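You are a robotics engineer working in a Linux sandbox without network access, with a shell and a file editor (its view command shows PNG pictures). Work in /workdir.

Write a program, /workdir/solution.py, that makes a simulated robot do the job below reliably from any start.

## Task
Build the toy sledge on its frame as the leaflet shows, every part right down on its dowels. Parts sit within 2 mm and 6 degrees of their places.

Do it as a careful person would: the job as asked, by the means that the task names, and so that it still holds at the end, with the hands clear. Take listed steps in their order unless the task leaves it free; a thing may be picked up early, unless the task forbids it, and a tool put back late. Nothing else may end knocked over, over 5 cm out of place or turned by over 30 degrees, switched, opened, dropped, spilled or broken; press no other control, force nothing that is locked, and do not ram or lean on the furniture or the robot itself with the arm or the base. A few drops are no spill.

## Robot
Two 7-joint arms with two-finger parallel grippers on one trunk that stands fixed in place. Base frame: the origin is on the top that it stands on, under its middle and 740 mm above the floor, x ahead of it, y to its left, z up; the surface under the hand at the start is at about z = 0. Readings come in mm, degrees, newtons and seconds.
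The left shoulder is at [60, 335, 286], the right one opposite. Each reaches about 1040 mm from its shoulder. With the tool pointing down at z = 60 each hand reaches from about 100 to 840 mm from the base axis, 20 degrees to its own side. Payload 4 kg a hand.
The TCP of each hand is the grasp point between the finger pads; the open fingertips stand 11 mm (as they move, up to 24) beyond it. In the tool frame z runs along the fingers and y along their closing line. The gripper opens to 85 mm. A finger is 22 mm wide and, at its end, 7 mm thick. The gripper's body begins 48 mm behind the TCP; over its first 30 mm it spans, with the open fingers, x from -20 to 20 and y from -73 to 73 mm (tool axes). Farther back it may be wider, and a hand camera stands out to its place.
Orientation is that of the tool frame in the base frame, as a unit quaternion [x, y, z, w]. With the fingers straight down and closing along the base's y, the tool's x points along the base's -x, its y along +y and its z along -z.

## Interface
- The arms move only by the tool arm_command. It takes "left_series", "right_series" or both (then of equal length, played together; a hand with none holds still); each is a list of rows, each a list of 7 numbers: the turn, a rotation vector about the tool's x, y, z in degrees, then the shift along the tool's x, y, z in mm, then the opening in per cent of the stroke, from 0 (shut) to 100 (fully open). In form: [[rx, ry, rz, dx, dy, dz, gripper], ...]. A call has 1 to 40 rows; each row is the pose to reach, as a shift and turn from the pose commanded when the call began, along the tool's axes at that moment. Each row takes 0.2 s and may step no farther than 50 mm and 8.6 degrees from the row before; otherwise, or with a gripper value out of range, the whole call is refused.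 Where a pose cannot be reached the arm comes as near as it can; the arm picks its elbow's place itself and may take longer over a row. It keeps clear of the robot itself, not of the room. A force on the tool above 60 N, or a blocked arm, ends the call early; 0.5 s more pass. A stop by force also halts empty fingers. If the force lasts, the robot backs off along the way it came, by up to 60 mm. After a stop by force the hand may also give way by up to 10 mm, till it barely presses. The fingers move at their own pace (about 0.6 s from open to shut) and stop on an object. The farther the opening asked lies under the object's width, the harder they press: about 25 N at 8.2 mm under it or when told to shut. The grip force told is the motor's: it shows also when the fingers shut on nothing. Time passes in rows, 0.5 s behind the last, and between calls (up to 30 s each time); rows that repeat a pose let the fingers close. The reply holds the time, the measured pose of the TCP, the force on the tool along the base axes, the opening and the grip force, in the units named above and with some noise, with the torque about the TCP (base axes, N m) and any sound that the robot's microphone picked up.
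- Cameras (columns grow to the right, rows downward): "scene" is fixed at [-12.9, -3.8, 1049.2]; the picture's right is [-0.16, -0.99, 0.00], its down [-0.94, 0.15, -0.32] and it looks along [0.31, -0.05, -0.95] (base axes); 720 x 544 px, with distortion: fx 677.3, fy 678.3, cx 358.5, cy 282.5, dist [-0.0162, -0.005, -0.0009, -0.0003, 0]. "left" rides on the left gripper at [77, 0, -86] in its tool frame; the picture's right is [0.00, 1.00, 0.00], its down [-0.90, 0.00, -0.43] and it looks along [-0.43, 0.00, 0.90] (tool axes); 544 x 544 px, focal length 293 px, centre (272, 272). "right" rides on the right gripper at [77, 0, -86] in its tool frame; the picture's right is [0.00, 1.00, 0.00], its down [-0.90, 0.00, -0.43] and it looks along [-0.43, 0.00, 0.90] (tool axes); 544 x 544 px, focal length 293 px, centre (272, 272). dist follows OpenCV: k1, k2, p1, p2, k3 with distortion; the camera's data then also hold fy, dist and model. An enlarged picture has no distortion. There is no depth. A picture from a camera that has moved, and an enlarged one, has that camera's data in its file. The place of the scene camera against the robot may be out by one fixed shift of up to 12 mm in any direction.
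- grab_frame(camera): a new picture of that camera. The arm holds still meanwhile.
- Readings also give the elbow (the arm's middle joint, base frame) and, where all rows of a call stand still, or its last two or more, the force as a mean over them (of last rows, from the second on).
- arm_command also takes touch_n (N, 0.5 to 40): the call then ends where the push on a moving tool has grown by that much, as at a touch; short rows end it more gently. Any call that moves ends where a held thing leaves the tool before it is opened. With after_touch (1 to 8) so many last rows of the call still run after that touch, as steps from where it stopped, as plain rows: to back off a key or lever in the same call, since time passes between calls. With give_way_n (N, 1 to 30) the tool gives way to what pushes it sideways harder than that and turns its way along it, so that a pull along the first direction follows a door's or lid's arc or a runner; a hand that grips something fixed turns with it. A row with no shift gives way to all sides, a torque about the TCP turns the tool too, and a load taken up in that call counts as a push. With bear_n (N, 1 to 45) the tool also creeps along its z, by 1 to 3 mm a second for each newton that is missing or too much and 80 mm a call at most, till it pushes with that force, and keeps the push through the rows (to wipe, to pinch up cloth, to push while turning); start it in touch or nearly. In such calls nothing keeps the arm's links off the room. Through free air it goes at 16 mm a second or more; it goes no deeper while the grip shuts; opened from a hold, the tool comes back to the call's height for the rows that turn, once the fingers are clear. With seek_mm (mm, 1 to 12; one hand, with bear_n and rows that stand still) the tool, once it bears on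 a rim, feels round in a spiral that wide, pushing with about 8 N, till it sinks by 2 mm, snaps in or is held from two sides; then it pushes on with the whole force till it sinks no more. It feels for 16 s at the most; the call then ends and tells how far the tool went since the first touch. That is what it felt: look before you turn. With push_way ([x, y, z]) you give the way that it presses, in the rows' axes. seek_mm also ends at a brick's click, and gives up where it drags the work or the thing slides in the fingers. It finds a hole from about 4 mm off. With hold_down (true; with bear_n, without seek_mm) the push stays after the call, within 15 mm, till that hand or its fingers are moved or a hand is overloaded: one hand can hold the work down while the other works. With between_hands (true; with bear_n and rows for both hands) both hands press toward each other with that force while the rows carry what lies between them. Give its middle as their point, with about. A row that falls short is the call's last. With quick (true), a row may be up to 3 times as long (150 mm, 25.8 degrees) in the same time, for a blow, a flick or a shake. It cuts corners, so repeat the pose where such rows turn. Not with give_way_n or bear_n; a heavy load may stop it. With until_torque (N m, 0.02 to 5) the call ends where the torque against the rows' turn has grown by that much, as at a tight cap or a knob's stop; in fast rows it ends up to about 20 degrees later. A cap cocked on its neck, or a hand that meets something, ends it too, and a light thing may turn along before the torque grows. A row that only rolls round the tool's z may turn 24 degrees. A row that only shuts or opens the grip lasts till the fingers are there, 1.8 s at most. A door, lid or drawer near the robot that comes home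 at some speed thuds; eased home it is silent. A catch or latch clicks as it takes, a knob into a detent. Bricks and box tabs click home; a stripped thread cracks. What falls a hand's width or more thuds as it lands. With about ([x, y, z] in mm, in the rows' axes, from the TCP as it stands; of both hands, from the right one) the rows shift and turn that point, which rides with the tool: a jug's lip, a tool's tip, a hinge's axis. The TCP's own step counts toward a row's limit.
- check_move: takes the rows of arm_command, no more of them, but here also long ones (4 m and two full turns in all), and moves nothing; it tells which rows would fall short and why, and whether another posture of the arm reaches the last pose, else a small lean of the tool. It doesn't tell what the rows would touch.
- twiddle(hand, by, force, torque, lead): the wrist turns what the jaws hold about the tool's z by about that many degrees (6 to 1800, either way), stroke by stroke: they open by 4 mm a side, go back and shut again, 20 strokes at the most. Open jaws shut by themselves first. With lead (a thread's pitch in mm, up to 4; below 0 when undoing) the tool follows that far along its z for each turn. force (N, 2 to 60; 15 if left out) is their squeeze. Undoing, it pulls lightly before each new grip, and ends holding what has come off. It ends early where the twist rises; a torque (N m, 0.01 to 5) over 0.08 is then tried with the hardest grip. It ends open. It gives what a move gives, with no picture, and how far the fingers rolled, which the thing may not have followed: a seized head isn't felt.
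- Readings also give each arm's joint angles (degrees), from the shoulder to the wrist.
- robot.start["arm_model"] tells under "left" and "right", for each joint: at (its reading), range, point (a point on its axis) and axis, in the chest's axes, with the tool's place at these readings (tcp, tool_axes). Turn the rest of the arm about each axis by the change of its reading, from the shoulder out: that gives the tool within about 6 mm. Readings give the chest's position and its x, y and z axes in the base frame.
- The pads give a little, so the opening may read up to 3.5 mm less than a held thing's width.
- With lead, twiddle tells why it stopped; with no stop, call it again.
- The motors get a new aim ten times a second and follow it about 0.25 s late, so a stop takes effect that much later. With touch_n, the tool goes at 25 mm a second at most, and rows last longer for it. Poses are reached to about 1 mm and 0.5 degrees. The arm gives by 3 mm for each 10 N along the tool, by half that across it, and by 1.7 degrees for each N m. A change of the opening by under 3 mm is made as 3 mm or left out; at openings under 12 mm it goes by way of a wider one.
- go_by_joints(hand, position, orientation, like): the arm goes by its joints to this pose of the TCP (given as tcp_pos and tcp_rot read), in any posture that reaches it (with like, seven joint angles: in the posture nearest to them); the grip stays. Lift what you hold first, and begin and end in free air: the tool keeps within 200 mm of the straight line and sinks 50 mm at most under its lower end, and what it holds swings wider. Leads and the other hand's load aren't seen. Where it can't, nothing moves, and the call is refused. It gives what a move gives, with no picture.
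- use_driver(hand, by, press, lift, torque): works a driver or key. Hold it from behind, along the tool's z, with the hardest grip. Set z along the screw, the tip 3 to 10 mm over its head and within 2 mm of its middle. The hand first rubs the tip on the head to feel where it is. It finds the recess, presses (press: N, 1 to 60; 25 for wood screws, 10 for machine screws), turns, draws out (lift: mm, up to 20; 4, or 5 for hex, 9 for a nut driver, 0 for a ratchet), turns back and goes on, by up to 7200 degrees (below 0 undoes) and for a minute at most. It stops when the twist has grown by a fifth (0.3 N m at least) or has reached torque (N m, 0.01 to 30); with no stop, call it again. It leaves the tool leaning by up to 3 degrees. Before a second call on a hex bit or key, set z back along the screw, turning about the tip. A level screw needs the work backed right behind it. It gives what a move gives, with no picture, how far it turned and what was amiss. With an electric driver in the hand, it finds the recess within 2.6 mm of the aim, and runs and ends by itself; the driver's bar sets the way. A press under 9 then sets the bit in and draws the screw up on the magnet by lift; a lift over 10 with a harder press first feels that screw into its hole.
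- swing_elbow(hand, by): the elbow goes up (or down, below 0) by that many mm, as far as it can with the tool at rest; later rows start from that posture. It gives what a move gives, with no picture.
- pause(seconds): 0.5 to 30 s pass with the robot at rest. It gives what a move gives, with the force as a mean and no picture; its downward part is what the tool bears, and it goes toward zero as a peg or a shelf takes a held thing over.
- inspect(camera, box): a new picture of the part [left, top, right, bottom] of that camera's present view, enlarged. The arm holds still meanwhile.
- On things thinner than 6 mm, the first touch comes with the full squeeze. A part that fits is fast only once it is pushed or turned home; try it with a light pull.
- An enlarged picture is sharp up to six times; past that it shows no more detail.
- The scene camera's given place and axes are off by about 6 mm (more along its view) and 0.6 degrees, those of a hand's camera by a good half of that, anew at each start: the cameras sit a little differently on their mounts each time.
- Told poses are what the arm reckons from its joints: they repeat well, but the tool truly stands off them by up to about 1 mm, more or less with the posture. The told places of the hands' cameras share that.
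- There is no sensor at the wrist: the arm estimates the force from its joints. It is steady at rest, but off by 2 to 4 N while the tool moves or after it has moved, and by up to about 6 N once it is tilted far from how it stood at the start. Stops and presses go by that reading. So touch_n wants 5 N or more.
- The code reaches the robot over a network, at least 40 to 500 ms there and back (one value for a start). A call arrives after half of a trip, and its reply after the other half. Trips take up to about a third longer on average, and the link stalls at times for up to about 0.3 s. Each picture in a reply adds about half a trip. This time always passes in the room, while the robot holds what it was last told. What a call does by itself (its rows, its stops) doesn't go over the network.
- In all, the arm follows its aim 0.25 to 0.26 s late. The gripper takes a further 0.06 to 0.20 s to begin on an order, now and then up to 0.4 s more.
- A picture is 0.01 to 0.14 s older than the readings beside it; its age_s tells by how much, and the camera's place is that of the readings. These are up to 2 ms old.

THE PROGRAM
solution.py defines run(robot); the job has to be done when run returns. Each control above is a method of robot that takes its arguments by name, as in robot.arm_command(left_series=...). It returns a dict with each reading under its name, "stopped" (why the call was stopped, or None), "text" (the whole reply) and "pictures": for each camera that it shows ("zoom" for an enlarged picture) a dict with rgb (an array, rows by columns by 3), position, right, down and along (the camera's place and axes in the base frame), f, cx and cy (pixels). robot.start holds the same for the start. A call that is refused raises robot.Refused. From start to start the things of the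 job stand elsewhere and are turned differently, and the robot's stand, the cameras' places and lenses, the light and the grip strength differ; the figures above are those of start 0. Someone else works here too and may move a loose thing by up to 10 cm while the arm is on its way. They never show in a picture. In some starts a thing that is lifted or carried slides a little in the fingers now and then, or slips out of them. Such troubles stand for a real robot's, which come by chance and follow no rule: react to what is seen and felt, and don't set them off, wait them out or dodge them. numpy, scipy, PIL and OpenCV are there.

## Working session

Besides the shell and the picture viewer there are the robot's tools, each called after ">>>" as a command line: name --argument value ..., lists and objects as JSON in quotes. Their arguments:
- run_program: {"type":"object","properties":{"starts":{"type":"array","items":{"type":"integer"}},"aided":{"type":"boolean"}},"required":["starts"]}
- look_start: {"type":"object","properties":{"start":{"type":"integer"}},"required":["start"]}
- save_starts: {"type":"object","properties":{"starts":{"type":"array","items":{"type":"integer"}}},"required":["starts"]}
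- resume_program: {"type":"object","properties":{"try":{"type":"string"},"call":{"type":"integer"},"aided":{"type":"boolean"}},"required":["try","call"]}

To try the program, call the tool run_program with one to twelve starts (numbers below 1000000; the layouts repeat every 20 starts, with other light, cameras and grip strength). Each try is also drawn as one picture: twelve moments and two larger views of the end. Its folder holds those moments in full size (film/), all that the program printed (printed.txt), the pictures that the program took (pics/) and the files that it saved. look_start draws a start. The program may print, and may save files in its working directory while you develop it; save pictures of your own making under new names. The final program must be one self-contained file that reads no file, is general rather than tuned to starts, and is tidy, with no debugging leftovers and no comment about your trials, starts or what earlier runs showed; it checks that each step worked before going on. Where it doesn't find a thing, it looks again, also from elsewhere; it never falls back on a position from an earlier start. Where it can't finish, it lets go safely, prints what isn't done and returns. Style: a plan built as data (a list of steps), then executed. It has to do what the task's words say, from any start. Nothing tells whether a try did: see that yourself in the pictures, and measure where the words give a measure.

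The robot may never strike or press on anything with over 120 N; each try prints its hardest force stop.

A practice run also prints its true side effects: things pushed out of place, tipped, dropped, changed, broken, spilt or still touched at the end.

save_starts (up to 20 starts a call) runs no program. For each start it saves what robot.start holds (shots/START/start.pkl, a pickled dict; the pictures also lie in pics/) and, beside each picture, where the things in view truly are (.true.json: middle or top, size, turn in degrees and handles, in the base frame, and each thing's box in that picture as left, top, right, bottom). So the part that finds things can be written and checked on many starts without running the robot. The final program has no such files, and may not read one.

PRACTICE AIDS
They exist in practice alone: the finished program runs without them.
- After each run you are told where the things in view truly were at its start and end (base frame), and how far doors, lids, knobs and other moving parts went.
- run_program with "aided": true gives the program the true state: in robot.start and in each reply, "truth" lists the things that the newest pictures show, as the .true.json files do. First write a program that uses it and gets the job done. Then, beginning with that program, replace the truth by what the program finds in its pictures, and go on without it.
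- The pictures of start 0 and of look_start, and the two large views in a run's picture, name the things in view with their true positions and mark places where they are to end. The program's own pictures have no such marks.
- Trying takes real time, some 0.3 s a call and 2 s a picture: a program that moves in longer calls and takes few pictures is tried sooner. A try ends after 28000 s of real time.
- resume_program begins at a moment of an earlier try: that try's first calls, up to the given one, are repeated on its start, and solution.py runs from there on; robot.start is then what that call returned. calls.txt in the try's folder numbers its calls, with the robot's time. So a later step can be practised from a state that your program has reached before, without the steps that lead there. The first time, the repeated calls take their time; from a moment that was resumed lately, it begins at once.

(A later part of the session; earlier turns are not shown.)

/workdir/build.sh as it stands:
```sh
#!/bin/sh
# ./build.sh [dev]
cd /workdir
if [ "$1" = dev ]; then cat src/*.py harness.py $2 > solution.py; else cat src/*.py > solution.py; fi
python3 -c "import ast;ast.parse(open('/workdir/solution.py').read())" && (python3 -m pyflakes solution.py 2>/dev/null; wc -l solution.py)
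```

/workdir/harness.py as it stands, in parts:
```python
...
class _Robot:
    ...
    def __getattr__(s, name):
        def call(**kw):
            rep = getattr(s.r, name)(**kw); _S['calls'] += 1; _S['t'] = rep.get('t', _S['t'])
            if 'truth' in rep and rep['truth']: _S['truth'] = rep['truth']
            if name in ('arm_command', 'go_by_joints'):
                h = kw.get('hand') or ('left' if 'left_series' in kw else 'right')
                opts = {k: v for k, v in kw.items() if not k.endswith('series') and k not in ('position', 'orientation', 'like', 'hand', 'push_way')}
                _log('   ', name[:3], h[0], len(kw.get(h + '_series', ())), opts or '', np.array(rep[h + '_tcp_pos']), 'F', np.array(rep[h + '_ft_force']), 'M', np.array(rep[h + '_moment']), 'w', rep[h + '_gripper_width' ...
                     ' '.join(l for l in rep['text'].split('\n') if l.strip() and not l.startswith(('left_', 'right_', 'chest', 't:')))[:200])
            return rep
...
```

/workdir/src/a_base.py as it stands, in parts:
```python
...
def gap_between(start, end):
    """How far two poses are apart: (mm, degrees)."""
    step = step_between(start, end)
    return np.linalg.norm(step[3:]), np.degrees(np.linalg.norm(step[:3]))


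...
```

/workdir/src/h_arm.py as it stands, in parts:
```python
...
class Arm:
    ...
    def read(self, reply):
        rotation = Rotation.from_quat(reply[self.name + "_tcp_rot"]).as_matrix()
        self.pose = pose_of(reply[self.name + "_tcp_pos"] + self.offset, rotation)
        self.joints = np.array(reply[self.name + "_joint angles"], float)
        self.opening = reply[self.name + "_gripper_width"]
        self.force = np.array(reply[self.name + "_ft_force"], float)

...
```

>>> run_program --starts '[0,4,5,8]' --aided true

```text
start 0: the program ran to its end; ended at 126 s after 40 calls; force stops 0; side effects: none; picture: runs/008_start0/film.png
truly, at the start (base frame, mm): deck slat middle [337.0, 236.0, 14.0], turned -90.0 degrees; deck slat middle [279.0, 236.0, 14.0], turned -90.0 degrees; deck slat middle [422.0, 233.0, 14.0], turned -84.0 degrees; turned post middle [206.0, -238.0, 39.0], turned -18.0 degrees; turned post middle [306.0, -307.0, 39.0], turned 6.0 degrees; turned post middle [204.0, -406.0, 39.0], turned 139.0 degrees; turned post middle [293.0, -273.0, 39.0], turned 59.0 degrees; side rail middle [521.0, -294.0, 14.0], turned 78.0 degrees; side rail middle [382.0, -354.0, 14.0], turned 95.0 degrees; back rest middle [489.0, 201.0, 30.0], turned -54.0 degrees; glitter knob middle [333.0, -378.0, 19.0], turned 146.0 degrees; glitter knob middle [427.0, -327.0, 19.0], turned -172.0 degrees; sledge frame middle [414.0, -36.0, 45.0], turned -90.0 degrees; sledge kit board middle [364.0, -34.0, 9.0], turned -90.0 degrees; sledge leaflet middle [663.0, -51.0, 133.0], turned -89.0 degrees; red velvet cloth middle [348.0, -556.0, 20.0], its own corners [[416.0, -607.0, 2.0], [376.0, -515.0, 0.0], [349.0, -445.0, 0.0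], [281.0, -546.0, 2.0]], 17% lying open
truly, at the end (base frame, mm): deck slat middle [337.0, 236.0, 14.0], turned -90.0 degrees; deck slat middle [279.0, 236.0, 14.0], turned -90.0 degrees; deck slat middle [422.0, 233.0, 14.0], turned -84.0 degrees; turned post middle [206.0, -238.0, 39.0], turned -18.0 degrees; turned post middle [306.0, -307.0, 39.0], turned 6.0 degrees; turned post middle [204.0, -406.0, 39.0], turned 139.0 degrees; turned post middle [293.0, -273.0, 39.0], turned 59.0 degrees; side rail middle [521.0, -294.0, 14.0], turned 78.0 degrees; side rail middle [382.0, -354.0, 14.0], turned 95.0 degrees; back rest middle [489.0, 201.0, 30.0], turned -54.0 degrees; glitter knob middle [333.0, -378.0, 19.0], turned 146.0 degrees; glitter knob middle [427.0, -327.0, 19.0], turned -172.0 degrees; green t-shirt middle [383.0, 503.0, 32.0], its own corners (two of the hem, then the upper outer ends) [[378.0, 582.0, 1.0], [387.0, 510.0, 1.0], [285.0, 454.0, 1.0], [460.0, 558.0, 1.0]], the middle of its top edge [361.0, 419.0, 5.0], 20% lying open; red velvet cloth middle [348.0, -556.0, 20.0], its own corners [[416.0, -607.0, 2.0], [376.0, -515.0, 0.0], [349.0, -445.0, 0.0], [281.0, -546.0, 2.0]], 17% lying open; sledge kit board middle [364.0, -34.0, 9.0], turned -90.0 degrees; sledge frame middle [414.0, -36.0, 45.0], turned -90.0 degrees
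Traceback (most recent call last):
  File "solution.py", line 1898, in g
    try: r = f(self, *a, **k)
             ~^^^^^^^^^^^^^^^
  File "solution.py", line 1587, in examine
    return bool(views) and self.pinpoint(part, views)
                           ~~~~~~~~~~~~~^^^^^^^^^^^^^
  File "solution.py", line 1596, in pinpoint
    guesses = [found] + [part.pose] * (gap_between(found, part.pose)[1] < 30 and gap_between(found, part.pose)[0] < 12)
                        ~~~~~~~~~~~~^~~~~~~~~~~~~~~~~~~~~~~~~~~~~~~~~~~~~~~~~~~~~~~~~~~~~~~~~~~~~~~~~~~~~~~~~~~~~~~~~~~
TypeError: can't multiply sequence by non-int of type 'numpy.bool'
sim 125 s, real 190 s, 14 pictures

start 4: the program ran to its end; ended at 128 s after 37 calls; force stops 0; side effects: none; picture: runs/008_start4/film.png
truly, at the start (base frame, mm): deck slat middle [337.0, 236.0, 14.0], turned -90.0 degrees; deck slat middle [290.0, 250.0, 14.0], turned -100.0 degrees; deck slat middle [423.0, 198.0, 14.0], turned -84.0 degrees; turned post middle [220.0, -202.0, 39.0], turned 70.0 degrees; turned post middle [277.0, -427.0, 39.0], turned 19.0 degrees; turned post middle [276.0, -259.0, 39.0], turned -96.0 degrees; turned post middle [230.0, -291.0, 39.0], turned -88.0 degrees; side rail middle [354.0, -304.0, 14.0], turned -90.0 degrees; side rail middle [413.0, -332.0, 14.0], turned 88.0 degrees; back rest middle [509.0, 301.0, 30.0], turned -143.0 degrees; glitter knob middle [516.0, -261.0, 19.0], turned -117.0 degrees; glitter knob middle [472.0, -392.0, 19.0], turned -138.0 degrees; sledge frame middle [414.0, -36.0, 45.0], turned -90.0 degrees; sledge leaflet middle [669.0, -116.0, 133.0], turned -89.0 degrees; sledge kit board middle [364.0, -34.0, 9.0], turned -90.0 degrees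; green t-shirt middle [383.0, 503.0, 32.0], its own corners (two of the hem, then the upper outer ends) [[378.0, 582.0, 1.0], [387.0, 510.0, 1.0], [285.0, 454.0, 1.0], [460.0, 558.0, 1.0]], the middle of its top edge [361.0, 419.0, 5.0], 20% lying open
truly, at the end (base frame, mm): deck slat middle [337.0, 236.0, 14.0], turned -90.0 degrees; deck slat middle [290.0, 250.0, 14.0], turned -100.0 degrees; deck slat middle [423.0, 198.0, 14.0], turned -84.0 degrees; turned post middle [220.0, -202.0, 39.0], turned 70.0 degrees; turned post middle [277.0, -427.0, 39.0], turned 19.0 degrees; turned post middle [276.0, -259.0, 39.0], turned -96.0 degrees; turned post middle [230.0, -291.0, 39.0], turned -88.0 degrees; side rail middle [354.0, -304.0, 14.0], turned -90.0 degrees; side rail middle [413.0, -332.0, 14.0], turned 88.0 degrees; back rest middle [509.0, 301.0, 30.0], turned -143.0 degrees; glitter knob middle [516.0, -261.0, 19.0], turned -117.0 degrees; glitter knob middle [472.0, -392.0, 19.0], turned -138.0 degrees; red velvet cloth middle [348.0, -556.0, 20.0], its own corners [[416.0, -607.0, 2.0], [376.0, -515.0, 0.0], [349.0, -445.0, 0.0], [281.0, -546.0, 2.0]], 17% lying open; green t-shirt middle [383.0, 503.0, 32.0], its own corners (two of the hem, then the upper outer ends) [[378.0, 582.0, 1.0], [387.0, 510.0, 1.0], [285.0, 454.0, 1.0], [460.0, 558.0, 1.0]], the middle of its top edge [361.0, 419.0, 5.0], 20% lying open; sledge kit board middle [364.0, -34.0, 9.0], turned -90.0 degrees; sledge frame middle [414.0, -36.0, 45.0], turned -90.0 degrees
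Traceback (most recent call last):
  File "solution.py", line 1898, in g
    try: r = f(self, *a, **k)
             ~^^^^^^^^^^^^^^^
  File "solution.py", line 1691, in approach
    if not self.lookout.pinpoint(part, views):
           ~~~~~~~~~~~~~~~~~~~~~^^^^^^^^^^^^^
  File "solution.py", line 1596, in pinpoint
    guesses = [found] + [part.pose] * (gap_between(found, part.pose)[1] < 30 and gap_between(found, part.pose)[0] < 12)
                        ~~~~~~~~~~~~^~~~~~~~~~~~~~~~~~~~~~~~~~~~~~~~~~~~~~~~~~~~~~~~~~~~~~~~~~~~~~~~~~~~~~~~~~~~~~~~~~~
TypeError: can't multiply sequence by non-int of type 'numpy.bool'
sim 127 s, real 195 s, 14 pictures

start 5: the program ran to its end; ended at 132 s after 40 calls; force stops 0; side effects: none; picture: runs/008_start5/film.png
truly, at the start (base frame, mm): deck slat middle [337.0, 336.0, 14.0], turned -90.0 degrees; deck slat middle [279.0, 336.0, 14.0], turned -90.0 degrees; deck slat middle [395.0, 336.0, 14.0], turned -90.0 degrees; turned post middle [168.0, -104.0, 30.0], turned -121.0 degrees; turned post middle [305.0, -222.0, 39.0], turned -135.0 degrees; turned post middle [258.0, -295.0, 39.0], turned -60.0 degrees; turned post middle [201.0, -341.0, 30.0], turned 31.0 degrees; side rail middle [508.0, -194.0, 14.0], turned -2.0 degrees; side rail middle [395.0, -157.0, 14.0], turned 98.0 degrees; back rest middle [468.0, 431.0, 30.0], turned -49.0 degrees; glitter knob middle [395.0, -318.0, 19.0], turned -119.0 degrees; glitter knob middle [515.0, -290.0, 19.0], turned 29.0 degrees; sledge frame middle [414.0, 64.0, 45.0], turned -90.0 degrees; sledge kit board middle [364.0, 66.0, 9.0], turned -90.0 degrees; sledge leaflet middle [656.0, 54.0, 133.0], turned -94.0 degrees; green t-shirt middle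 [383.0, 603.0, 32.0], its own corners (two of the hem, then the upper outer ends) [[378.0, 682.0, 1.0], [387.0, 610.0, 1.0], [285.0, 554.0, 1.0], [460.0, 658.0, 1.0]], the middle of its top edge [361.0, 519.0, 5.0], 20% lying open
truly, at the end (base frame, mm): deck slat middle [337.0, 336.0, 14.0], turned -90.0 degrees; deck slat middle [279.0, 336.0, 14.0], turned -90.0 degrees; deck slat middle [395.0, 336.0, 14.0], turned -90.0 degrees; turned post middle [168.0, -104.0, 30.0], turned -121.0 degrees; turned post middle [305.0, -222.0, 39.0], turned -135.0 degrees; turned post middle [258.0, -295.0, 39.0], turned -60.0 degrees; turned post middle [201.0, -341.0, 30.0], turned 31.0 degrees; side rail middle [508.0, -194.0, 14.0], turned -2.0 degrees; side rail middle [395.0, -157.0, 14.0], turned 98.0 degrees; back rest middle [468.0, 431.0, 30.0], turned -49.0 degrees; glitter knob middle [395.0, -318.0, 19.0], turned -119.0 degrees; glitter knob middle [515.0, -290.0, 19.0], turned 29.0 degrees; red velvet cloth middle [348.0, -456.0, 20.0], its own corners [[415.0, -507.0, 2.0], [376.0, -415.0, 0.0], [349.0, -345.0, 0.0], [281.0, -446.0, 2.0]], 17% lying open; green t-shirt middle [383.0, 603.0, 32.0], its own corners (two of the hem, then the upper outer ends) [[378.0, 682.0, 1.0], [387.0, 610.0, 1.0], [285.0, 554.0, 1.0], [460.0, 658.0, 1.0]], the middle of its top edge [361.0, 519.0, 5.0], 20% lying open; sledge kit board middle [364.0, 66.0, 9.0], turned -90.0 degrees; sledge frame middle [414.0, 64.0, 45.0], turned -90.0 degrees
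Traceback (most recent call last):
  File "solution.py", line 1898, in g
    try: r = f(self, *a, **k)
             ~^^^^^^^^^^^^^^^
  File "solution.py", line 1587, in examine
    return bool(views) and self.pinpoint(part, views)
                           ~~~~~~~~~~~~~^^^^^^^^^^^^^
  File "solution.py", line 1596, in pinpoint
    guesses = [found] + [part.pose] * (gap_between(found, part.pose)[1] < 30 and gap_between(found, part.pose)[0] < 12)
                        ~~~~~~~~~~~~^~~~~~~~~~~~~~~~~~~~~~~~~~~~~~~~~~~~~~~~~~~~~~~~~~~~~~~~~~~~~~~~~~~~~~~~~~~~~~~~~~~
TypeError: can't multiply sequence by non-int of type 'numpy.bool'
sim 132 s, real 201 s, 14 pictures

start 8: the program ran to its end; ended at 124 s after 38 calls; force stops 0; side effects: none; picture: runs/008_start8/film.png
truly, at the start (base frame, mm): deck slat middle [355.0, 236.0, 14.0], turned -94.0 degrees; deck slat middle [188.0, 169.0, 12.0], turned 152.0 degrees; deck slat middle [395.0, 236.0, 14.0], turned -90.0 degrees; turned post middle [224.0, -182.0, 39.0], turned 31.0 degrees; turned post middle [288.0, -381.0, 39.0], turned -61.0 degrees; turned post middle [164.0, -273.0, 30.0], turned -124.0 degrees; turned post middle [232.0, -349.0, 39.0], turned 47.0 degrees; side rail middle [338.0, -357.0, 14.0], turned 81.0 degrees; side rail middle [507.0, -286.0, 14.0], turned -10.0 degrees; back rest middle [495.0, 240.0, 30.0], turned -176.0 degrees; glitter knob middle [479.0, -391.0, 19.0], turned -48.0 degrees; glitter knob middle [363.0, -244.0, 19.0], turned -40.0 degrees; sledge frame middle [414.0, -36.0, 45.0], turned -90.0 degrees; sledge leaflet middle [654.0, -37.0, 133.0], turned -89.0 degrees; sledge kit board middle [364.0, -34.0, 9.0], turned -90.0 degrees; red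 velvet cloth middle [348.0, -556.0, 20.0], its own corners [[416.0, -607.0, 2.0], [376.0, -515.0, 0.0], [349.0, -445.0, 0.0], [281.0, -546.0, 2.0]], 17% lying open
truly, at the end (base frame, mm): deck slat middle [355.0, 236.0, 14.0], turned -94.0 degrees; deck slat middle [188.0, 169.0, 12.0], turned 152.0 degrees; deck slat middle [395.0, 236.0, 14.0], turned -90.0 degrees; turned post middle [224.0, -182.0, 39.0], turned 31.0 degrees; turned post middle [288.0, -381.0, 39.0], turned -61.0 degrees; turned post middle [164.0, -273.0, 30.0], turned -124.0 degrees; turned post middle [232.0, -349.0, 39.0], turned 47.0 degrees; side rail middle [338.0, -357.0, 14.0], turned 81.0 degrees; side rail middle [507.0, -286.0, 14.0], turned -10.0 degrees; back rest middle [495.0, 240.0, 30.0], turned -176.0 degrees; glitter knob middle [479.0, -391.0, 19.0], turned -48.0 degrees; glitter knob middle [363.0, -244.0, 19.0], turned -40.0 degrees; green t-shirt middle [383.0, 503.0, 32.0], its own corners (two of the hem, then the upper outer ends) [[378.0, 582.0, 1.0], [387.0, 510.0, 1.0], [285.0, 454.0, 1.0], [460.0, 558.0, 1.0]], the middle of its top edge [361.0, 419.0, 5.0], 20% lying open; sledge frame middle [414.0, -36.0, 45.0], turned -90.0 degrees; sledge leaflet middle [654.0, -37.0, 133.0], turned -89.0 degrees; sledge kit board middle [364.0, -34.0, 9.0], turned -90.0 degrees
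Traceback (most recent call last):
  File "solution.py", line 1898, in g
    try: r = f(self, *a, **k)
             ~^^^^^^^^^^^^^^^
  File "solution.py", line 1587, in examine
    return bool(views) and self.pinpoint(part, views)
                           ~~~~~~~~~~~~~^^^^^^^^^^^^^
  File "solution.py", line 1596, in pinpoint
    guesses = [found] + [part.pose] * (gap_between(found, part.pose)[1] < 30 and gap_between(found, part.pose)[0] < 12)
                        ~~~~~~~~~~~~^~~~~~~~~~~~~~~~~~~~~~~~~~~~~~~~~~~~~~~~~~~~~~~~~~~~~~~~~~~~~~~~~~~~~~~~~~~~~~~~~~~
TypeError: can't multiply sequence by non-int of type 'numpy.bool'
sim 124 s, real 196 s, 14 pictures
```

```bash
cd /workdir && python3 - <<'E'
p='/workdir/src/j_look.py'; s=open(p).read()
s=s.replace("""        guesses = [found] + [part.pose] * (gap_between(found, part.pose)[1] < 30 and gap_between(found, part.pose)[0] < 12)
""","""        guesses = [found, part.pose] if np.less(gap_between(found, part.pose), (12, 30)).all() else [found]
""")
open(p,'w').write(s)
E
./build.sh dev; ls runs/008_start4 | head -30 | tr '\n' ' '; cut -c1-170 runs/008_start4/dev.txt | grep -v '  arm ' ; grep '  arm ' runs/008_start4/dev.txt | tail -3 | cut -c1-330
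```

```text
1914 solution.py
calls.txt dev.txt film film.png pics printed.txt solution.py v001.pkl v002.pkl v003.pkl v004.pkl v005.pkl v006.pkl v007.pkl v008.pkl v009.pkl v010.pkl v011.pkl v012.pkl v013.pkl v014.pkl    0.0 c0     measure r83 [0] q=0.39 seen=627 merit=197 [ -0.11   0.71   1.01   4.25  21.53 -27.58]
   0.0 c0     measure r83 [0] q=0.42 seen=710 merit=216 [ -1.04  -1.38   0.56   5.39  12.94 -28.46]
   0.0 c0     measure r83 [0] q=0.45 seen=462 merit=159 [  1.47   1.42   0.99   0.86  -3.87 -18.88]
   0.0 c0     measure r83 [0] q=0.46 seen=619 merit=235 [  0.65  -2.56   0.65   0.49  -2.23 -21.48]
   0.0 c0     measure r83 [0] q=0.40 seen=632 merit=210 [ 5.14  0.42  0.42 -4.3   0.6  -9.55]
   0.0 c0     measure r83 [0] q=0.73 seen=656 merit=555 [ 0.29  0.05  0.42 -5.11  0.32 -4.72]
   0.0 c0     measure r128 [0] q=0.52 seen=1124 merit=417 [-0.46 -0.58  0.12 -0.25  0.72 -4.82]
   0.0 c0     measure r433 [0] q=0.35 seen=1782 merit=218 [-0.73 -0.52  0.5   3.16 -0.04 -9.31]
   0.0 c0     measure r128 [0] q=0.57 seen=782 merit=276 [-1.45 -0.25 -0.23  4.79 -2.07 -5.15]
   0.0 c0     measure r433 [0] q=0.42 seen=967 merit=149 [-0.43  1.39 -0.96 -2.38  7.23  1.75]
   0.0 c0     measure r128 [0] q=0.68 seen=1059 merit=556 [-0.23  0.36  0.15  0.53 -0.57 -5.9 ]
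   0.0 c0     measure r433 [0] q=0.95 seen=1103 merit=701 [ 0.2   0.07  0.   -1.01  1.23 -1.25]
   0.0 c0     measure r128 [0] q=0.73 seen=522 merit=242 [-0.43 -0.78 -0.12  4.48 -5.07 -8.12]
   0.0 c0     measure r433 [0] q=0.97 seen=765 merit=499 [-0.19  0.1  -0.46  3.4  -2.07  0.37]
   0.0 c0   CALIBRATE
  28.6 c5     look 1 l f=594
  28.6 c5     measure r83 [1] q=0.93 seen=623 merit=584 [-0.27  0.13 -0.48  5.23 -2.07 -4.69]
  33.9 c7     look 2 l f=644
  33.9 c7     measure r83 [2] q=0.92 seen=596 merit=531 [-0.24 -0.15 -0.39  4.91 -3.87 -4.5 ]
  39.0 c9     look 3 l f=575
  39.0 c9     measure r83 [3] q=0.95 seen=626 merit=620 [-0.12 -0.22 -0.43  2.51 -1.51 -4.59]
  44.2 c11    look 4 l f=634
  44.2 c11    measure r83 [4] q=0.96 seen=622 merit=569 [ 0.05  0.04 -0.48  4.29  0.38 -5.01]
  44.2 c11   calibrated left [-0.16  0.09 -0.04 -0.    0.86 -5.22] [ 0.   0.  -0.3]
  44.2 c11  CALIBRATE
  63.7 c16    look 5 r f=592
  63.7 c16    measure r83 [5] q=0.96 seen=638 merit=631 [ 0.01  0.02  0.3  -3.65  0.28 -3.75]
  68.7 c18    look 6 r f=647
  68.7 c18    measure r83 [6] q=0.88 seen=608 merit=531 [-0.05 -0.23  0.28 -3.32  7.   -1.38]
  73.7 c20    look 7 r f=572
  73.7 c20    measure r83 [7] q=0.95 seen=624 merit=578 [-0.07  0.16  0.43  1.05  5.45 -4.02]
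  78.8 c22    look 8 r f=639
  78.8 c22    measure r83 [8] q=0.99 seen=614 merit=537 [ 0.11  0.41  0.25  1.01 -1.08 -2.11]
  78.8 c22   calibrated right [ 0.07 -0.25  0.29  3.03  4.09 -1.87] [ 1.05 -2.89  0.28]
  78.8 c22  MAP_TABLE
  84.6 c24    look 9 r f=293
  91.4 c27    look 10 l f=293
  91.4 c27    measure r433 [9, 10] q=0.96 seen=2624 merit=1469 [-0.12  0.55 -0.02  0.8   1.36 -1.08]
  91.4 c27    likeliest white slat [9, 10] 0.59 (array([336. , 234. ,  13.5]), 0)
  91.4 c27    likeliest red slat [9, 10] 0.64 (array([290. , 248. ,  13.5]), 0)
  91.4 c27    likeliest red slat [9, 10] 0.61 (array([424. , 196. ,  13.5]), 0)
  91.4 c27    likeliest back rest [9, 10] 0.47 (array([508. , 298. ,  29.4]), 0)
  91.4 c27    likeliest knob [9, 10] 0.62 (array([ 472. , -394. ,   18.7]), 0)
  91.4 c27    likeliest knob [9, 10] 0.60 (array([ 516. , -262. ,   18.7]), 0)
  91.4 c27    likeliest side rail [9, 10] 0.38 (array([ 354. , -314. ,   13.5]), 0)
  91.4 c27    likeliest side rail [9, 10] 0.38 (array([ 414. , -332. ,   13.5]), 0)
  91.4 c27    likeliest post [9, 10] 0.25 (array([ 276., -260.,   39.]), 0)
  91.4 c27    likeliest post [9, 10] 0.22 (array([ 230., -292.,   39.]), 0)
 106.0 c30    look 11 r f=585
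 106.0 c30    likeliest post [9, 10, 11] 0.31 (array([ 230., -292.,   39.]), 0)
 106.0 c30    likeliest post [9, 10, 11] 0.30 (array([ 220., -204.,   39.]), 0)
 106.0 c30    likeliest post [9, 10, 11] 0.18 (array([320. , 408. ,   7.3]), 91)
 115.4 c32    look 12 r f=587
 115.4 c32    likeliest post [9, 10, 11, 12] 0.33 (array([ 278., -428.,   39.]), 0)
 115.4 c32  APPROACH white slat
 115.4 c32   way white slat [336.  234.   13.5] left final cost 3.2 88/0 > 90/0 open 38 32 grip [ 0.    0.   21.81]
 125.3 c35    look 13 l f=570
 127.4 c37    look 14 l f=476
 127.4 c37    likeliest white slat [13, 14] 0.47 (array([338.4, 235.2,  13.5]), 0)
 127.4 c37  Traceback (most recent call last):
  File "solution.py", line 1912, in run
    try: _run(_Robot(robot))
         ~~~~^^^^^^^^^^^^^^^
  File "solution.py", line 1841, in run
    action(builder, *arguments)
    ~~~~~~^^^^^^^^^^^^^^^^^^^^^
  File "solution.py", line 1650, in fit
    part, way = self.approach(fitting)
                ~~~~~~~~~~~~~^^^^^^^^^
  File "solution.py", line 1898, in g
    try: r = f(self, *a, **k)
             ~^^^^^^^^^^^^^^^
  File "solution.py", line 1691, in approach
    if not self.lookout.pinpoint(part, views):
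           ~~~~~~~~~~~~~~~~~~~~~^^^^^^^^^^^^^
  File "solution.py", line 1596, in pinpoint
    guesses = [found] + [part.pose] * (gap_between(found, part.pose)[1] < 30 and gap_between(found, part.pose)[0] < 12)
                        ~~~~~~~~~~~~^~~~~~~~~~~~~~~~~~~~~~~~~~~~~~~~~~~~~~~~~~~~~~~~~~~~~~~~~~~~~~~~~~~~~~~~~~~~~~~~~~~
TypeError: can't multiply sequence by non-int of type 'numpy.bool'

 120.6 c33      arm r 7  [ 359.5 -436.7  269.6] F [0.3 1.  0.5] M [-0.16  0.1  -0.14] w 85.1 0.0  right joints allow a turn about the tool's z of: [130.0, -210.0]
 125.3 c34      arm l 15  [281.  235.5 130.5] F [0.4 0.3 0.8] M [ 0.06  0.04 -0.04] w 37.5 0.0  left joints allow a turn about the tool's z of: [110.0, -350.0]
 127.4 c36      arm l 2  [336.5 234.4  85.3] F [-1.   0.2  0.1] M [-0.1  -0.2  -0.09] w 37.5 0.0  left joints allow a turn about the tool's z of: [180.0, -330.0]
```

>>> run_program --starts '[4,5]' --aided true

```text
start 4: the program ran to its end; ended at 176 s after 59 calls; force stops 0; side effects: none; picture: runs/009_start4/film.png
truly, at the start (base frame, mm): deck slat middle [337.0, 236.0, 14.0], turned -90.0 degrees; deck slat middle [290.0, 250.0, 14.0], turned -100.0 degrees; deck slat middle [423.0, 198.0, 14.0], turned -84.0 degrees; turned post middle [220.0, -202.0, 39.0], turned 70.0 degrees; turned post middle [277.0, -427.0, 39.0], turned 19.0 degrees; turned post middle [276.0, -259.0, 39.0], turned -96.0 degrees; turned post middle [230.0, -291.0, 39.0], turned -88.0 degrees; side rail middle [354.0, -304.0, 14.0], turned -90.0 degrees; side rail middle [413.0, -332.0, 14.0], turned 88.0 degrees; back rest middle [509.0, 301.0, 30.0], turned -143.0 degrees; glitter knob middle [516.0, -261.0, 19.0], turned -117.0 degrees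; glitter knob middle [472.0, -392.0, 19.0], turned -138.0 degrees; sledge frame middle [414.0, -36.0, 45.0], turned -90.0 degrees; sledge leaflet middle [669.0, -116.0, 133.0], turned -89.0 degrees; sledge kit board middle [364.0, -34.0, 9.0], turned -90.0 degrees; green t-shirt middle [383.0, 503.0, 32.0], its own corners (two of the hem, then the upper outer ends) [[378.0, 582.0, 1.0], [387.0, 510.0, 1.0], [285.0, 454.0, 1.0], [460.0, 558.0, 1.0]], the middle of its top edge [361.0, 419.0, 5.0], 20% lying open
truly, at the end (base frame, mm): deck slat middle [415.0, -25.0, 62.0], turned -90.0 degrees; deck slat middle [290.0, 250.0, 14.0], turned -100.0 degrees; deck slat middle [423.0, 198.0, 14.0], turned -84.0 degrees; turned post middle [220.0, -202.0, 39.0], turned 70.0 degrees; turned post middle [277.0, -427.0, 39.0], turned 19.0 degrees; turned post middle [276.0, -259.0, 39.0], turned -96.0 degrees; turned post middle [230.0, -291.0, 39.0], turned -88.0 degrees; side rail middle [354.0, -304.0, 14.0], turned -90.0 degrees; side rail middle [413.0, -332.0, 14.0], turned 88.0 degrees; back rest middle [509.0, 301.0, 30.0], turned -143.0 degrees; glitter knob middle [516.0, -261.0, 19.0], turned -117.0 degrees; glitter knob middle [472.0, -392.0, 19.0], turned -138.0 degrees; red velvet cloth middle [348.0, -556.0, 20.0], its own corners [[416.0, -607.0, 2.0], [376.0, -515.0, 0.0], [349.0, -445.0, 0.0], [281.0, -546.0, 2.0]], 17% lying open; sledge frame middle [414.0, -36.0, 45.0], turned -90.0 degrees; sledge kit board middle [364.0, -34.0, 9.0], turned -90.0 degrees; sledge leaflet middle [669.0, -116.0, 133.0], turned -89.0 degrees
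white slat: the left arm did not get where it was sent (it fell short)
white slat: no hand can take it as it lies
white slat: no hand can take it as it lies
white slat: no hand can take it as it lies
white slat: no hand can take it as it lies
white slat: no hand can take it as it lies
white slat: no hand can take it as it lies
Stopped: a white slat could not be fitted. Not done: fit a white slat at (0, 0); fit a red slat at (0, 36.0); fit a red slat at (0, -36.0); fit a post at (-56.0, 36.0); fit a post at (-56.0, -36.0); fit a post at (56.0, 36.0); fit a post at (56.0, -36.0); fit a side rail at (0, 36.0); fit a side rail at (0, -36.0); fit a back rest at (-56.0, 0); fit a knob at (56.0, 36.0); fit a knob at (56.0, -36.0); take the hands clear
sim 176 s, real 259 s, 16 pictures

start 5: the program ran to its end; ended at 182 s after 65 calls; force stops 0; side effects: none; picture: runs/009_start5/film.png
truly, at the start (base frame, mm): deck slat middle [337.0, 336.0, 14.0], turned -90.0 degrees; deck slat middle [279.0, 336.0, 14.0], turned -90.0 degrees; deck slat middle [395.0, 336.0, 14.0], turned -90.0 degrees; turned post middle [168.0, -104.0, 30.0], turned -121.0 degrees; turned post middle [305.0, -222.0, 39.0], turned -135.0 degrees; turned post middle [258.0, -295.0, 39.0], turned -60.0 degrees; turned post middle [201.0, -341.0, 30.0], turned 31.0 degrees; side rail middle [508.0, -194.0, 14.0], turned -2.0 degrees; side rail middle [395.0, -157.0, 14.0], turned 98.0 degrees; back rest middle [468.0, 431.0, 30.0], turned -49.0 degrees; glitter knob middle [395.0, -318.0, 19.0], turned -119.0 degrees; glitter knob middle [515.0, -290.0, 19.0], turned 29.0 degrees; sledge frame middle [414.0, 64.0, 45.0], turned -90.0 degrees; sledge kit board middle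 [364.0, 66.0, 9.0], turned -90.0 degrees; sledge leaflet middle [656.0, 54.0, 133.0], turned -94.0 degrees; green t-shirt middle [383.0, 603.0, 32.0], its own corners (two of the hem, then the upper outer ends) [[378.0, 682.0, 1.0], [387.0, 610.0, 1.0], [285.0, 554.0, 1.0], [460.0, 658.0, 1.0]], the middle of its top edge [361.0, 519.0, 5.0], 20% lying open
truly, at the end (base frame, mm): deck slat middle [414.0, 76.0, 62.0], turned -90.0 degrees; deck slat middle [279.0, 336.0, 14.0], turned -90.0 degrees; deck slat middle [395.0, 336.0, 14.0], turned -90.0 degrees; turned post middle [168.0, -104.0, 30.0], turned -121.0 degrees; turned post middle [305.0, -222.0, 39.0], turned -135.0 degrees; turned post middle [258.0, -295.0, 39.0], turned -60.0 degrees; turned post middle [201.0, -341.0, 30.0], turned 31.0 degrees; side rail middle [508.0, -194.0, 14.0], turned -2.0 degrees; side rail middle [395.0, -157.0, 14.0], turned 98.0 degrees; back rest middle [468.0, 431.0, 30.0], turned -49.0 degrees; glitter knob middle [395.0, -318.0, 19.0], turned -119.0 degrees; glitter knob middle [515.0, -290.0, 19.0], turned 29.0 degrees; red velvet cloth middle [348.0, -456.0, 20.0], its own corners [[415.0, -507.0, 2.0], [376.0, -415.0, 0.0], [349.0, -345.0, 0.0], [281.0, -446.0, 2.0]], 17% lying open; sledge frame middle [414.0, 64.0, 45.0], turned -90.0 degrees; sledge kit board middle [364.0, 66.0, 9.0], turned -90.0 degrees; sledge leaflet middle [656.0, 54.0, 133.0], turned -94.0 degrees
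white slat: the left arm did not get where it was sent (it fell short)
white slat: no hand can take it as it lies
white slat: no hand can take it as it lies
white slat: no hand can take it as it lies
white slat: no hand can take it as it lies
white slat: no hand can take it as it lies
white slat: no hand can take it as it lies
Stopped: a white slat could not be fitted. Not done: fit a white slat at (0, 0); fit a red slat at (0, 36.0); fit a red slat at (0, -36.0); fit a post at (-56.0, 36.0); fit a post at (-56.0, -36.0); fit a post at (56.0, 36.0); fit a post at (56.0, -36.0); fit a side rail at (0, 36.0); fit a side rail at (0, -36.0); fit a back rest at (-56.0, 0); fit a knob at (56.0, 36.0); fit a knob at (56.0, -36.0); take the hands clear
sim 182 s, real 274 s, 18 pictures
```

```bash
cd /workdir && sed -i "s/ and not l.startswith(('left_', 'right_', 'chest', 't:')))\[:200\]/ and not l.startswith(('left_', 'right_', 'chest', 't:', 'left joints', 'right joints')))[:260]/" harness.py; for s in 4 5; do sed -n '/APPROACH/,$p' runs/009_start$s/dev.txt | sed 's/[a-z]* joints allow.*\]//; s/  */ /g' | cut -c1-300 | head -42 | tail -$((s==4?42:22)); echo; done
```

```text
 115.8 c32 APPROACH white slat
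 115.8 c32 way white slat [336. 234. 13.5] left final cost 3.2 88/0 > 90/0 open 38 32 grip [ 0. 0. 21.81]
 120.8 c33 arm r 7 [ 359.6 -437.1 269.7] F [ 0.7 1. -0.5] M [-0.19 0.12 -0.07] w 85.1 0.0 
 125.5 c34 arm l 15 [280.7 235.8 131. ] F [0.5 0.5 1.4] M [0.01 0.01 0.03] w 37.5 0.1 
 125.5 c35 look 13 l f=570
 127.7 c36 arm l 2 [336. 234.2 85.1] F [-1. 0.5 -0.2] M [-0.05 -0.09 0.03] w 37.5 0.1 
 127.7 c37 look 14 l f=474
 127.7 c37 likeliest white slat [13, 14] 0.48 (array([338.4, 235.2, 13.5]), 0)
 127.7 c37 measure r85 [13, 14] q=0.96 seen=703 merit=715 [-0.33 -0.77 1.51 -1.07 -0.6 0.95]
 127.7 c37 measure r85 [13, 14] q=0.96 seen=703 merit=716 [-0.33 -0.77 1.51 1.33 0.6 0.95]
 127.7 c37 measure r85 [13, 14] q=0.96 seen=703 merit=711 [-0.29 -0.2 0. -0.03 -0. 0.94]
 127.7 c37 TAKE white slat
 133.2 c38 arm l 1 [337.8 234.9 72. ] F [-1.1 0.5 1.2] M [-0.03 -0.14 -0.07] w 37.5 0.1 
 135.8 c39 arm l 8 {'touch_n': 8.0} [337. 234.2 37.2] F [-0.3 1.3 0. ] M [-0.21 0.02 0.05] w 37.5 0.1 
 137.1 c40 arm l 1 [337. 234.5 37.1] F [0.4 1.6 1.1] M [-0.26 0.1 0.03] w 20.0 39.7 
 138.4 c41 arm l 2 [336.8 234.5 48.9] F [-1.1 2.5 -0.5] M [-0.29 -0.22 -0.05] w 20.0 40.0 
 142.2 c42 arm l 12 [414.3 -26.7 111.7] F [0.2 0.7 0.1] M [-0.08 -0.06 -0.04] w 20.0 39.9 
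 142.2 c42 LINE_UP white slat
 142.2 c43 look 15 l f=437
 142.2 c43 measure r85 [15] q=0.92 seen=332 merit=291 [ 0.13 -0.02 -0.06 -0.18 0.77 -0.57]
 142.2 c43 measure r85 [15] q=0.92 seen=332 merit=291 [ 0.14 -0.07 -0.06 -0.18 0.77 -0.6 ]
 142.2 c43 measure r83 [15] q=0.81 seen=241 merit=185 [-0.02 0.02 0.01 0.14 -0.04 -0.35]
 145.4 c44 arm l 2 [414.7 -26.2 98.7] F [0.5 0.7 1.4] M [-0.06 0.04 -0.02] w 20.0 40.2 
 145.4 c45 look 16 l f=437
 145.4 c45 measure r85 [16] q=0.90 seen=335 merit=295 [-0.09 0. 0.13 0.05 -0.65 0.7 ]
 145.4 c45 measure r85 [16] q=0.91 seen=335 merit=296 [-0.11 0. 0.13 0.05 -0.66 0.73]
 145.4 c45 measure r83 [16] q=0.86 seen=251 merit=176 [-0.05 -0.01 0.02 -0.12 0.1 0.21]
 148.4 c46 arm l 1 [413.8 -25.3 99.1] F [-0.3 0.2 1.7] M [-0.02 -0.07 -0.08] w 20.0 39.6 
 148.4 c46 PUSH_HOME white slat
 151.7 c47 arm l 10 {'touch_n': 8.0} [414.7 -26. 85.1] F [0.3 1. 1.6] M [-0.12 0.02 0.01] w 20.0 39.9 stopped in row 10 (left hand): the force on the tool changed by as much as was asked; the commanded pose now lies on the row's line, as far along as the tool got stopped in row 10 (left hand): the f
 153.8 c48 arm l 6 {'bear_n': 18} [415. -26.4 85. ] F [-3.1 4.6 19.2] M [-0.13 0.12 -0.04] w 20.0 39.8 
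 153.8 c48 push_home -> 1.105137103684001
 153.8 c48 RELEASE
 154.9 c49 arm l 1 [415.1 -26.5 85. ] F [-3.8 5.4 18.3] M [-0.1 0.15 -0.03] w 20.0 39.8 
 156.8 c50 arm l 1 [415.1 -26.5 85. ] F [0.7 1. 0.8] M [-0.12 0.11 -0.02] w 32.0 0.1 
 158.7 c51 arm l 5 [414.7 -26.6 125.5] F [-0.9 0.5 0.4] M [-0.04 -0.18 0.03] w 32.0 0.1 
 160.1 c52 arm l 2 [414.6 -26.5 125.1] F [-0.9 0.4 0.6] M [-0.04 -0.16 0.02] w 32.0 0.0 
 160.1 c52 release SETBACK the left arm did not get where it was sent (it fell short)
 160.1 c52 RECOVER
 162.1 c53 arm l 1 {'touch_n': 8.0} [414.7 -26.1 155.8] F [0.6 0.7 0.1] M [-0.04 0.22 0.12] w 32.0 0.1 
 162.1 c53 APPROACH white slat
 162.1 c53 approach SETBACK no hand can take it as it lies

 153.0 c49 measure r85 [17] q=0.96 seen=354 merit=334 [-0.05 -0.35 -0.17 0.1 -0.16 -0.19]
 153.0 c49 measure r83 [17] q=0.95 seen=253 merit=218 [ 0.05 0.05 0.04 -0.35 -0.37 -0.03]
 155.7 c50 arm l 2 [414. 75.5 99.4] F [1.5 1.4 1.1] M [ 0. 0.13 -0.01] w 19.9 20.9 
 155.7 c51 look 18 l f=404
 155.7 c51 measure r85 [18] q=0.97 seen=353 merit=337 [ 0.05 -0.1 -0.05 0.48 -0.7 0.52]
 155.7 c51 measure r85 [18] q=0.97 seen=353 merit=338 [ 0.05 -0.3 -0.05 0.49 -0.71 0.54]
 155.7 c51 measure r83 [18] q=0.94 seen=252 merit=219 [ 0.11 0.06 -0.01 0.3 -0.01 -0.06]
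 158.1 c52 arm l 1 [413.7 75.3 98.5] F [1.4 1.9 0.1] M [-0.07 0.11 0.01] w 19.9 20.8 
 158.1 c52 PUSH_HOME white slat
 160.8 c53 arm l 9 {'touch_n': 8.0} [413.7 76.1 84.8] F [0.2 1.9 1.8] M [-0.09 0.14 -0.01] w 19.9 21.3 stopped in row 9 (left hand): the force on the tool changed by as much as was asked; the commanded pose now lies on the row's line, as far along as the tool got stopped in row 9 (left hand): the fo
 162.7 c54 arm l 6 {'bear_n': 18} [414.1 75.9 83.4] F [-4. 3.3 17.7] M [ 0. 0.15 -0.04] w 19.9 20.8 
 162.7 c54 push_home -> -0.30941523175836494
 162.7 c54 RELEASE
 163.6 c55 arm l 1 [414.2 75.8 82.9] F [-3.8 3.7 17.8] M [-0.02 0.19 -0.03] w 19.9 20.6 
 165.3 c56 arm l 1 [414.3 75.8 82.9] F [0.2 1.5 0.5] M [-0.09 0.04 -0.05] w 31.9 0.1 
 167.1 c57 arm l 5 [414.7 75.9 125.6] F [ 0. 0.8 -0.1] M [ 0.02 -0.04 -0.04] w 31.9 0.0 
 168.2 c58 arm l 2 [415. 76.3 124.9] F [ 0.2 0.5 -0.5] M [ 0.05 0.05 -0.03] w 31.9 0.0 
 168.2 c58 release SETBACK the left arm did not get where it was sent (it fell short)
 168.2 c58 RECOVER
 170.1 c59 arm l 1 {'touch_n': 8.0} [415. 75.7 154.9] F [-0.2 0.7 0.9] M [-0.14 0.18 0. ] w 31.9 0.1 
 170.1 c59 APPROACH white slat
 170.1 c59 approach SETBACK no hand can take it as it lies
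```

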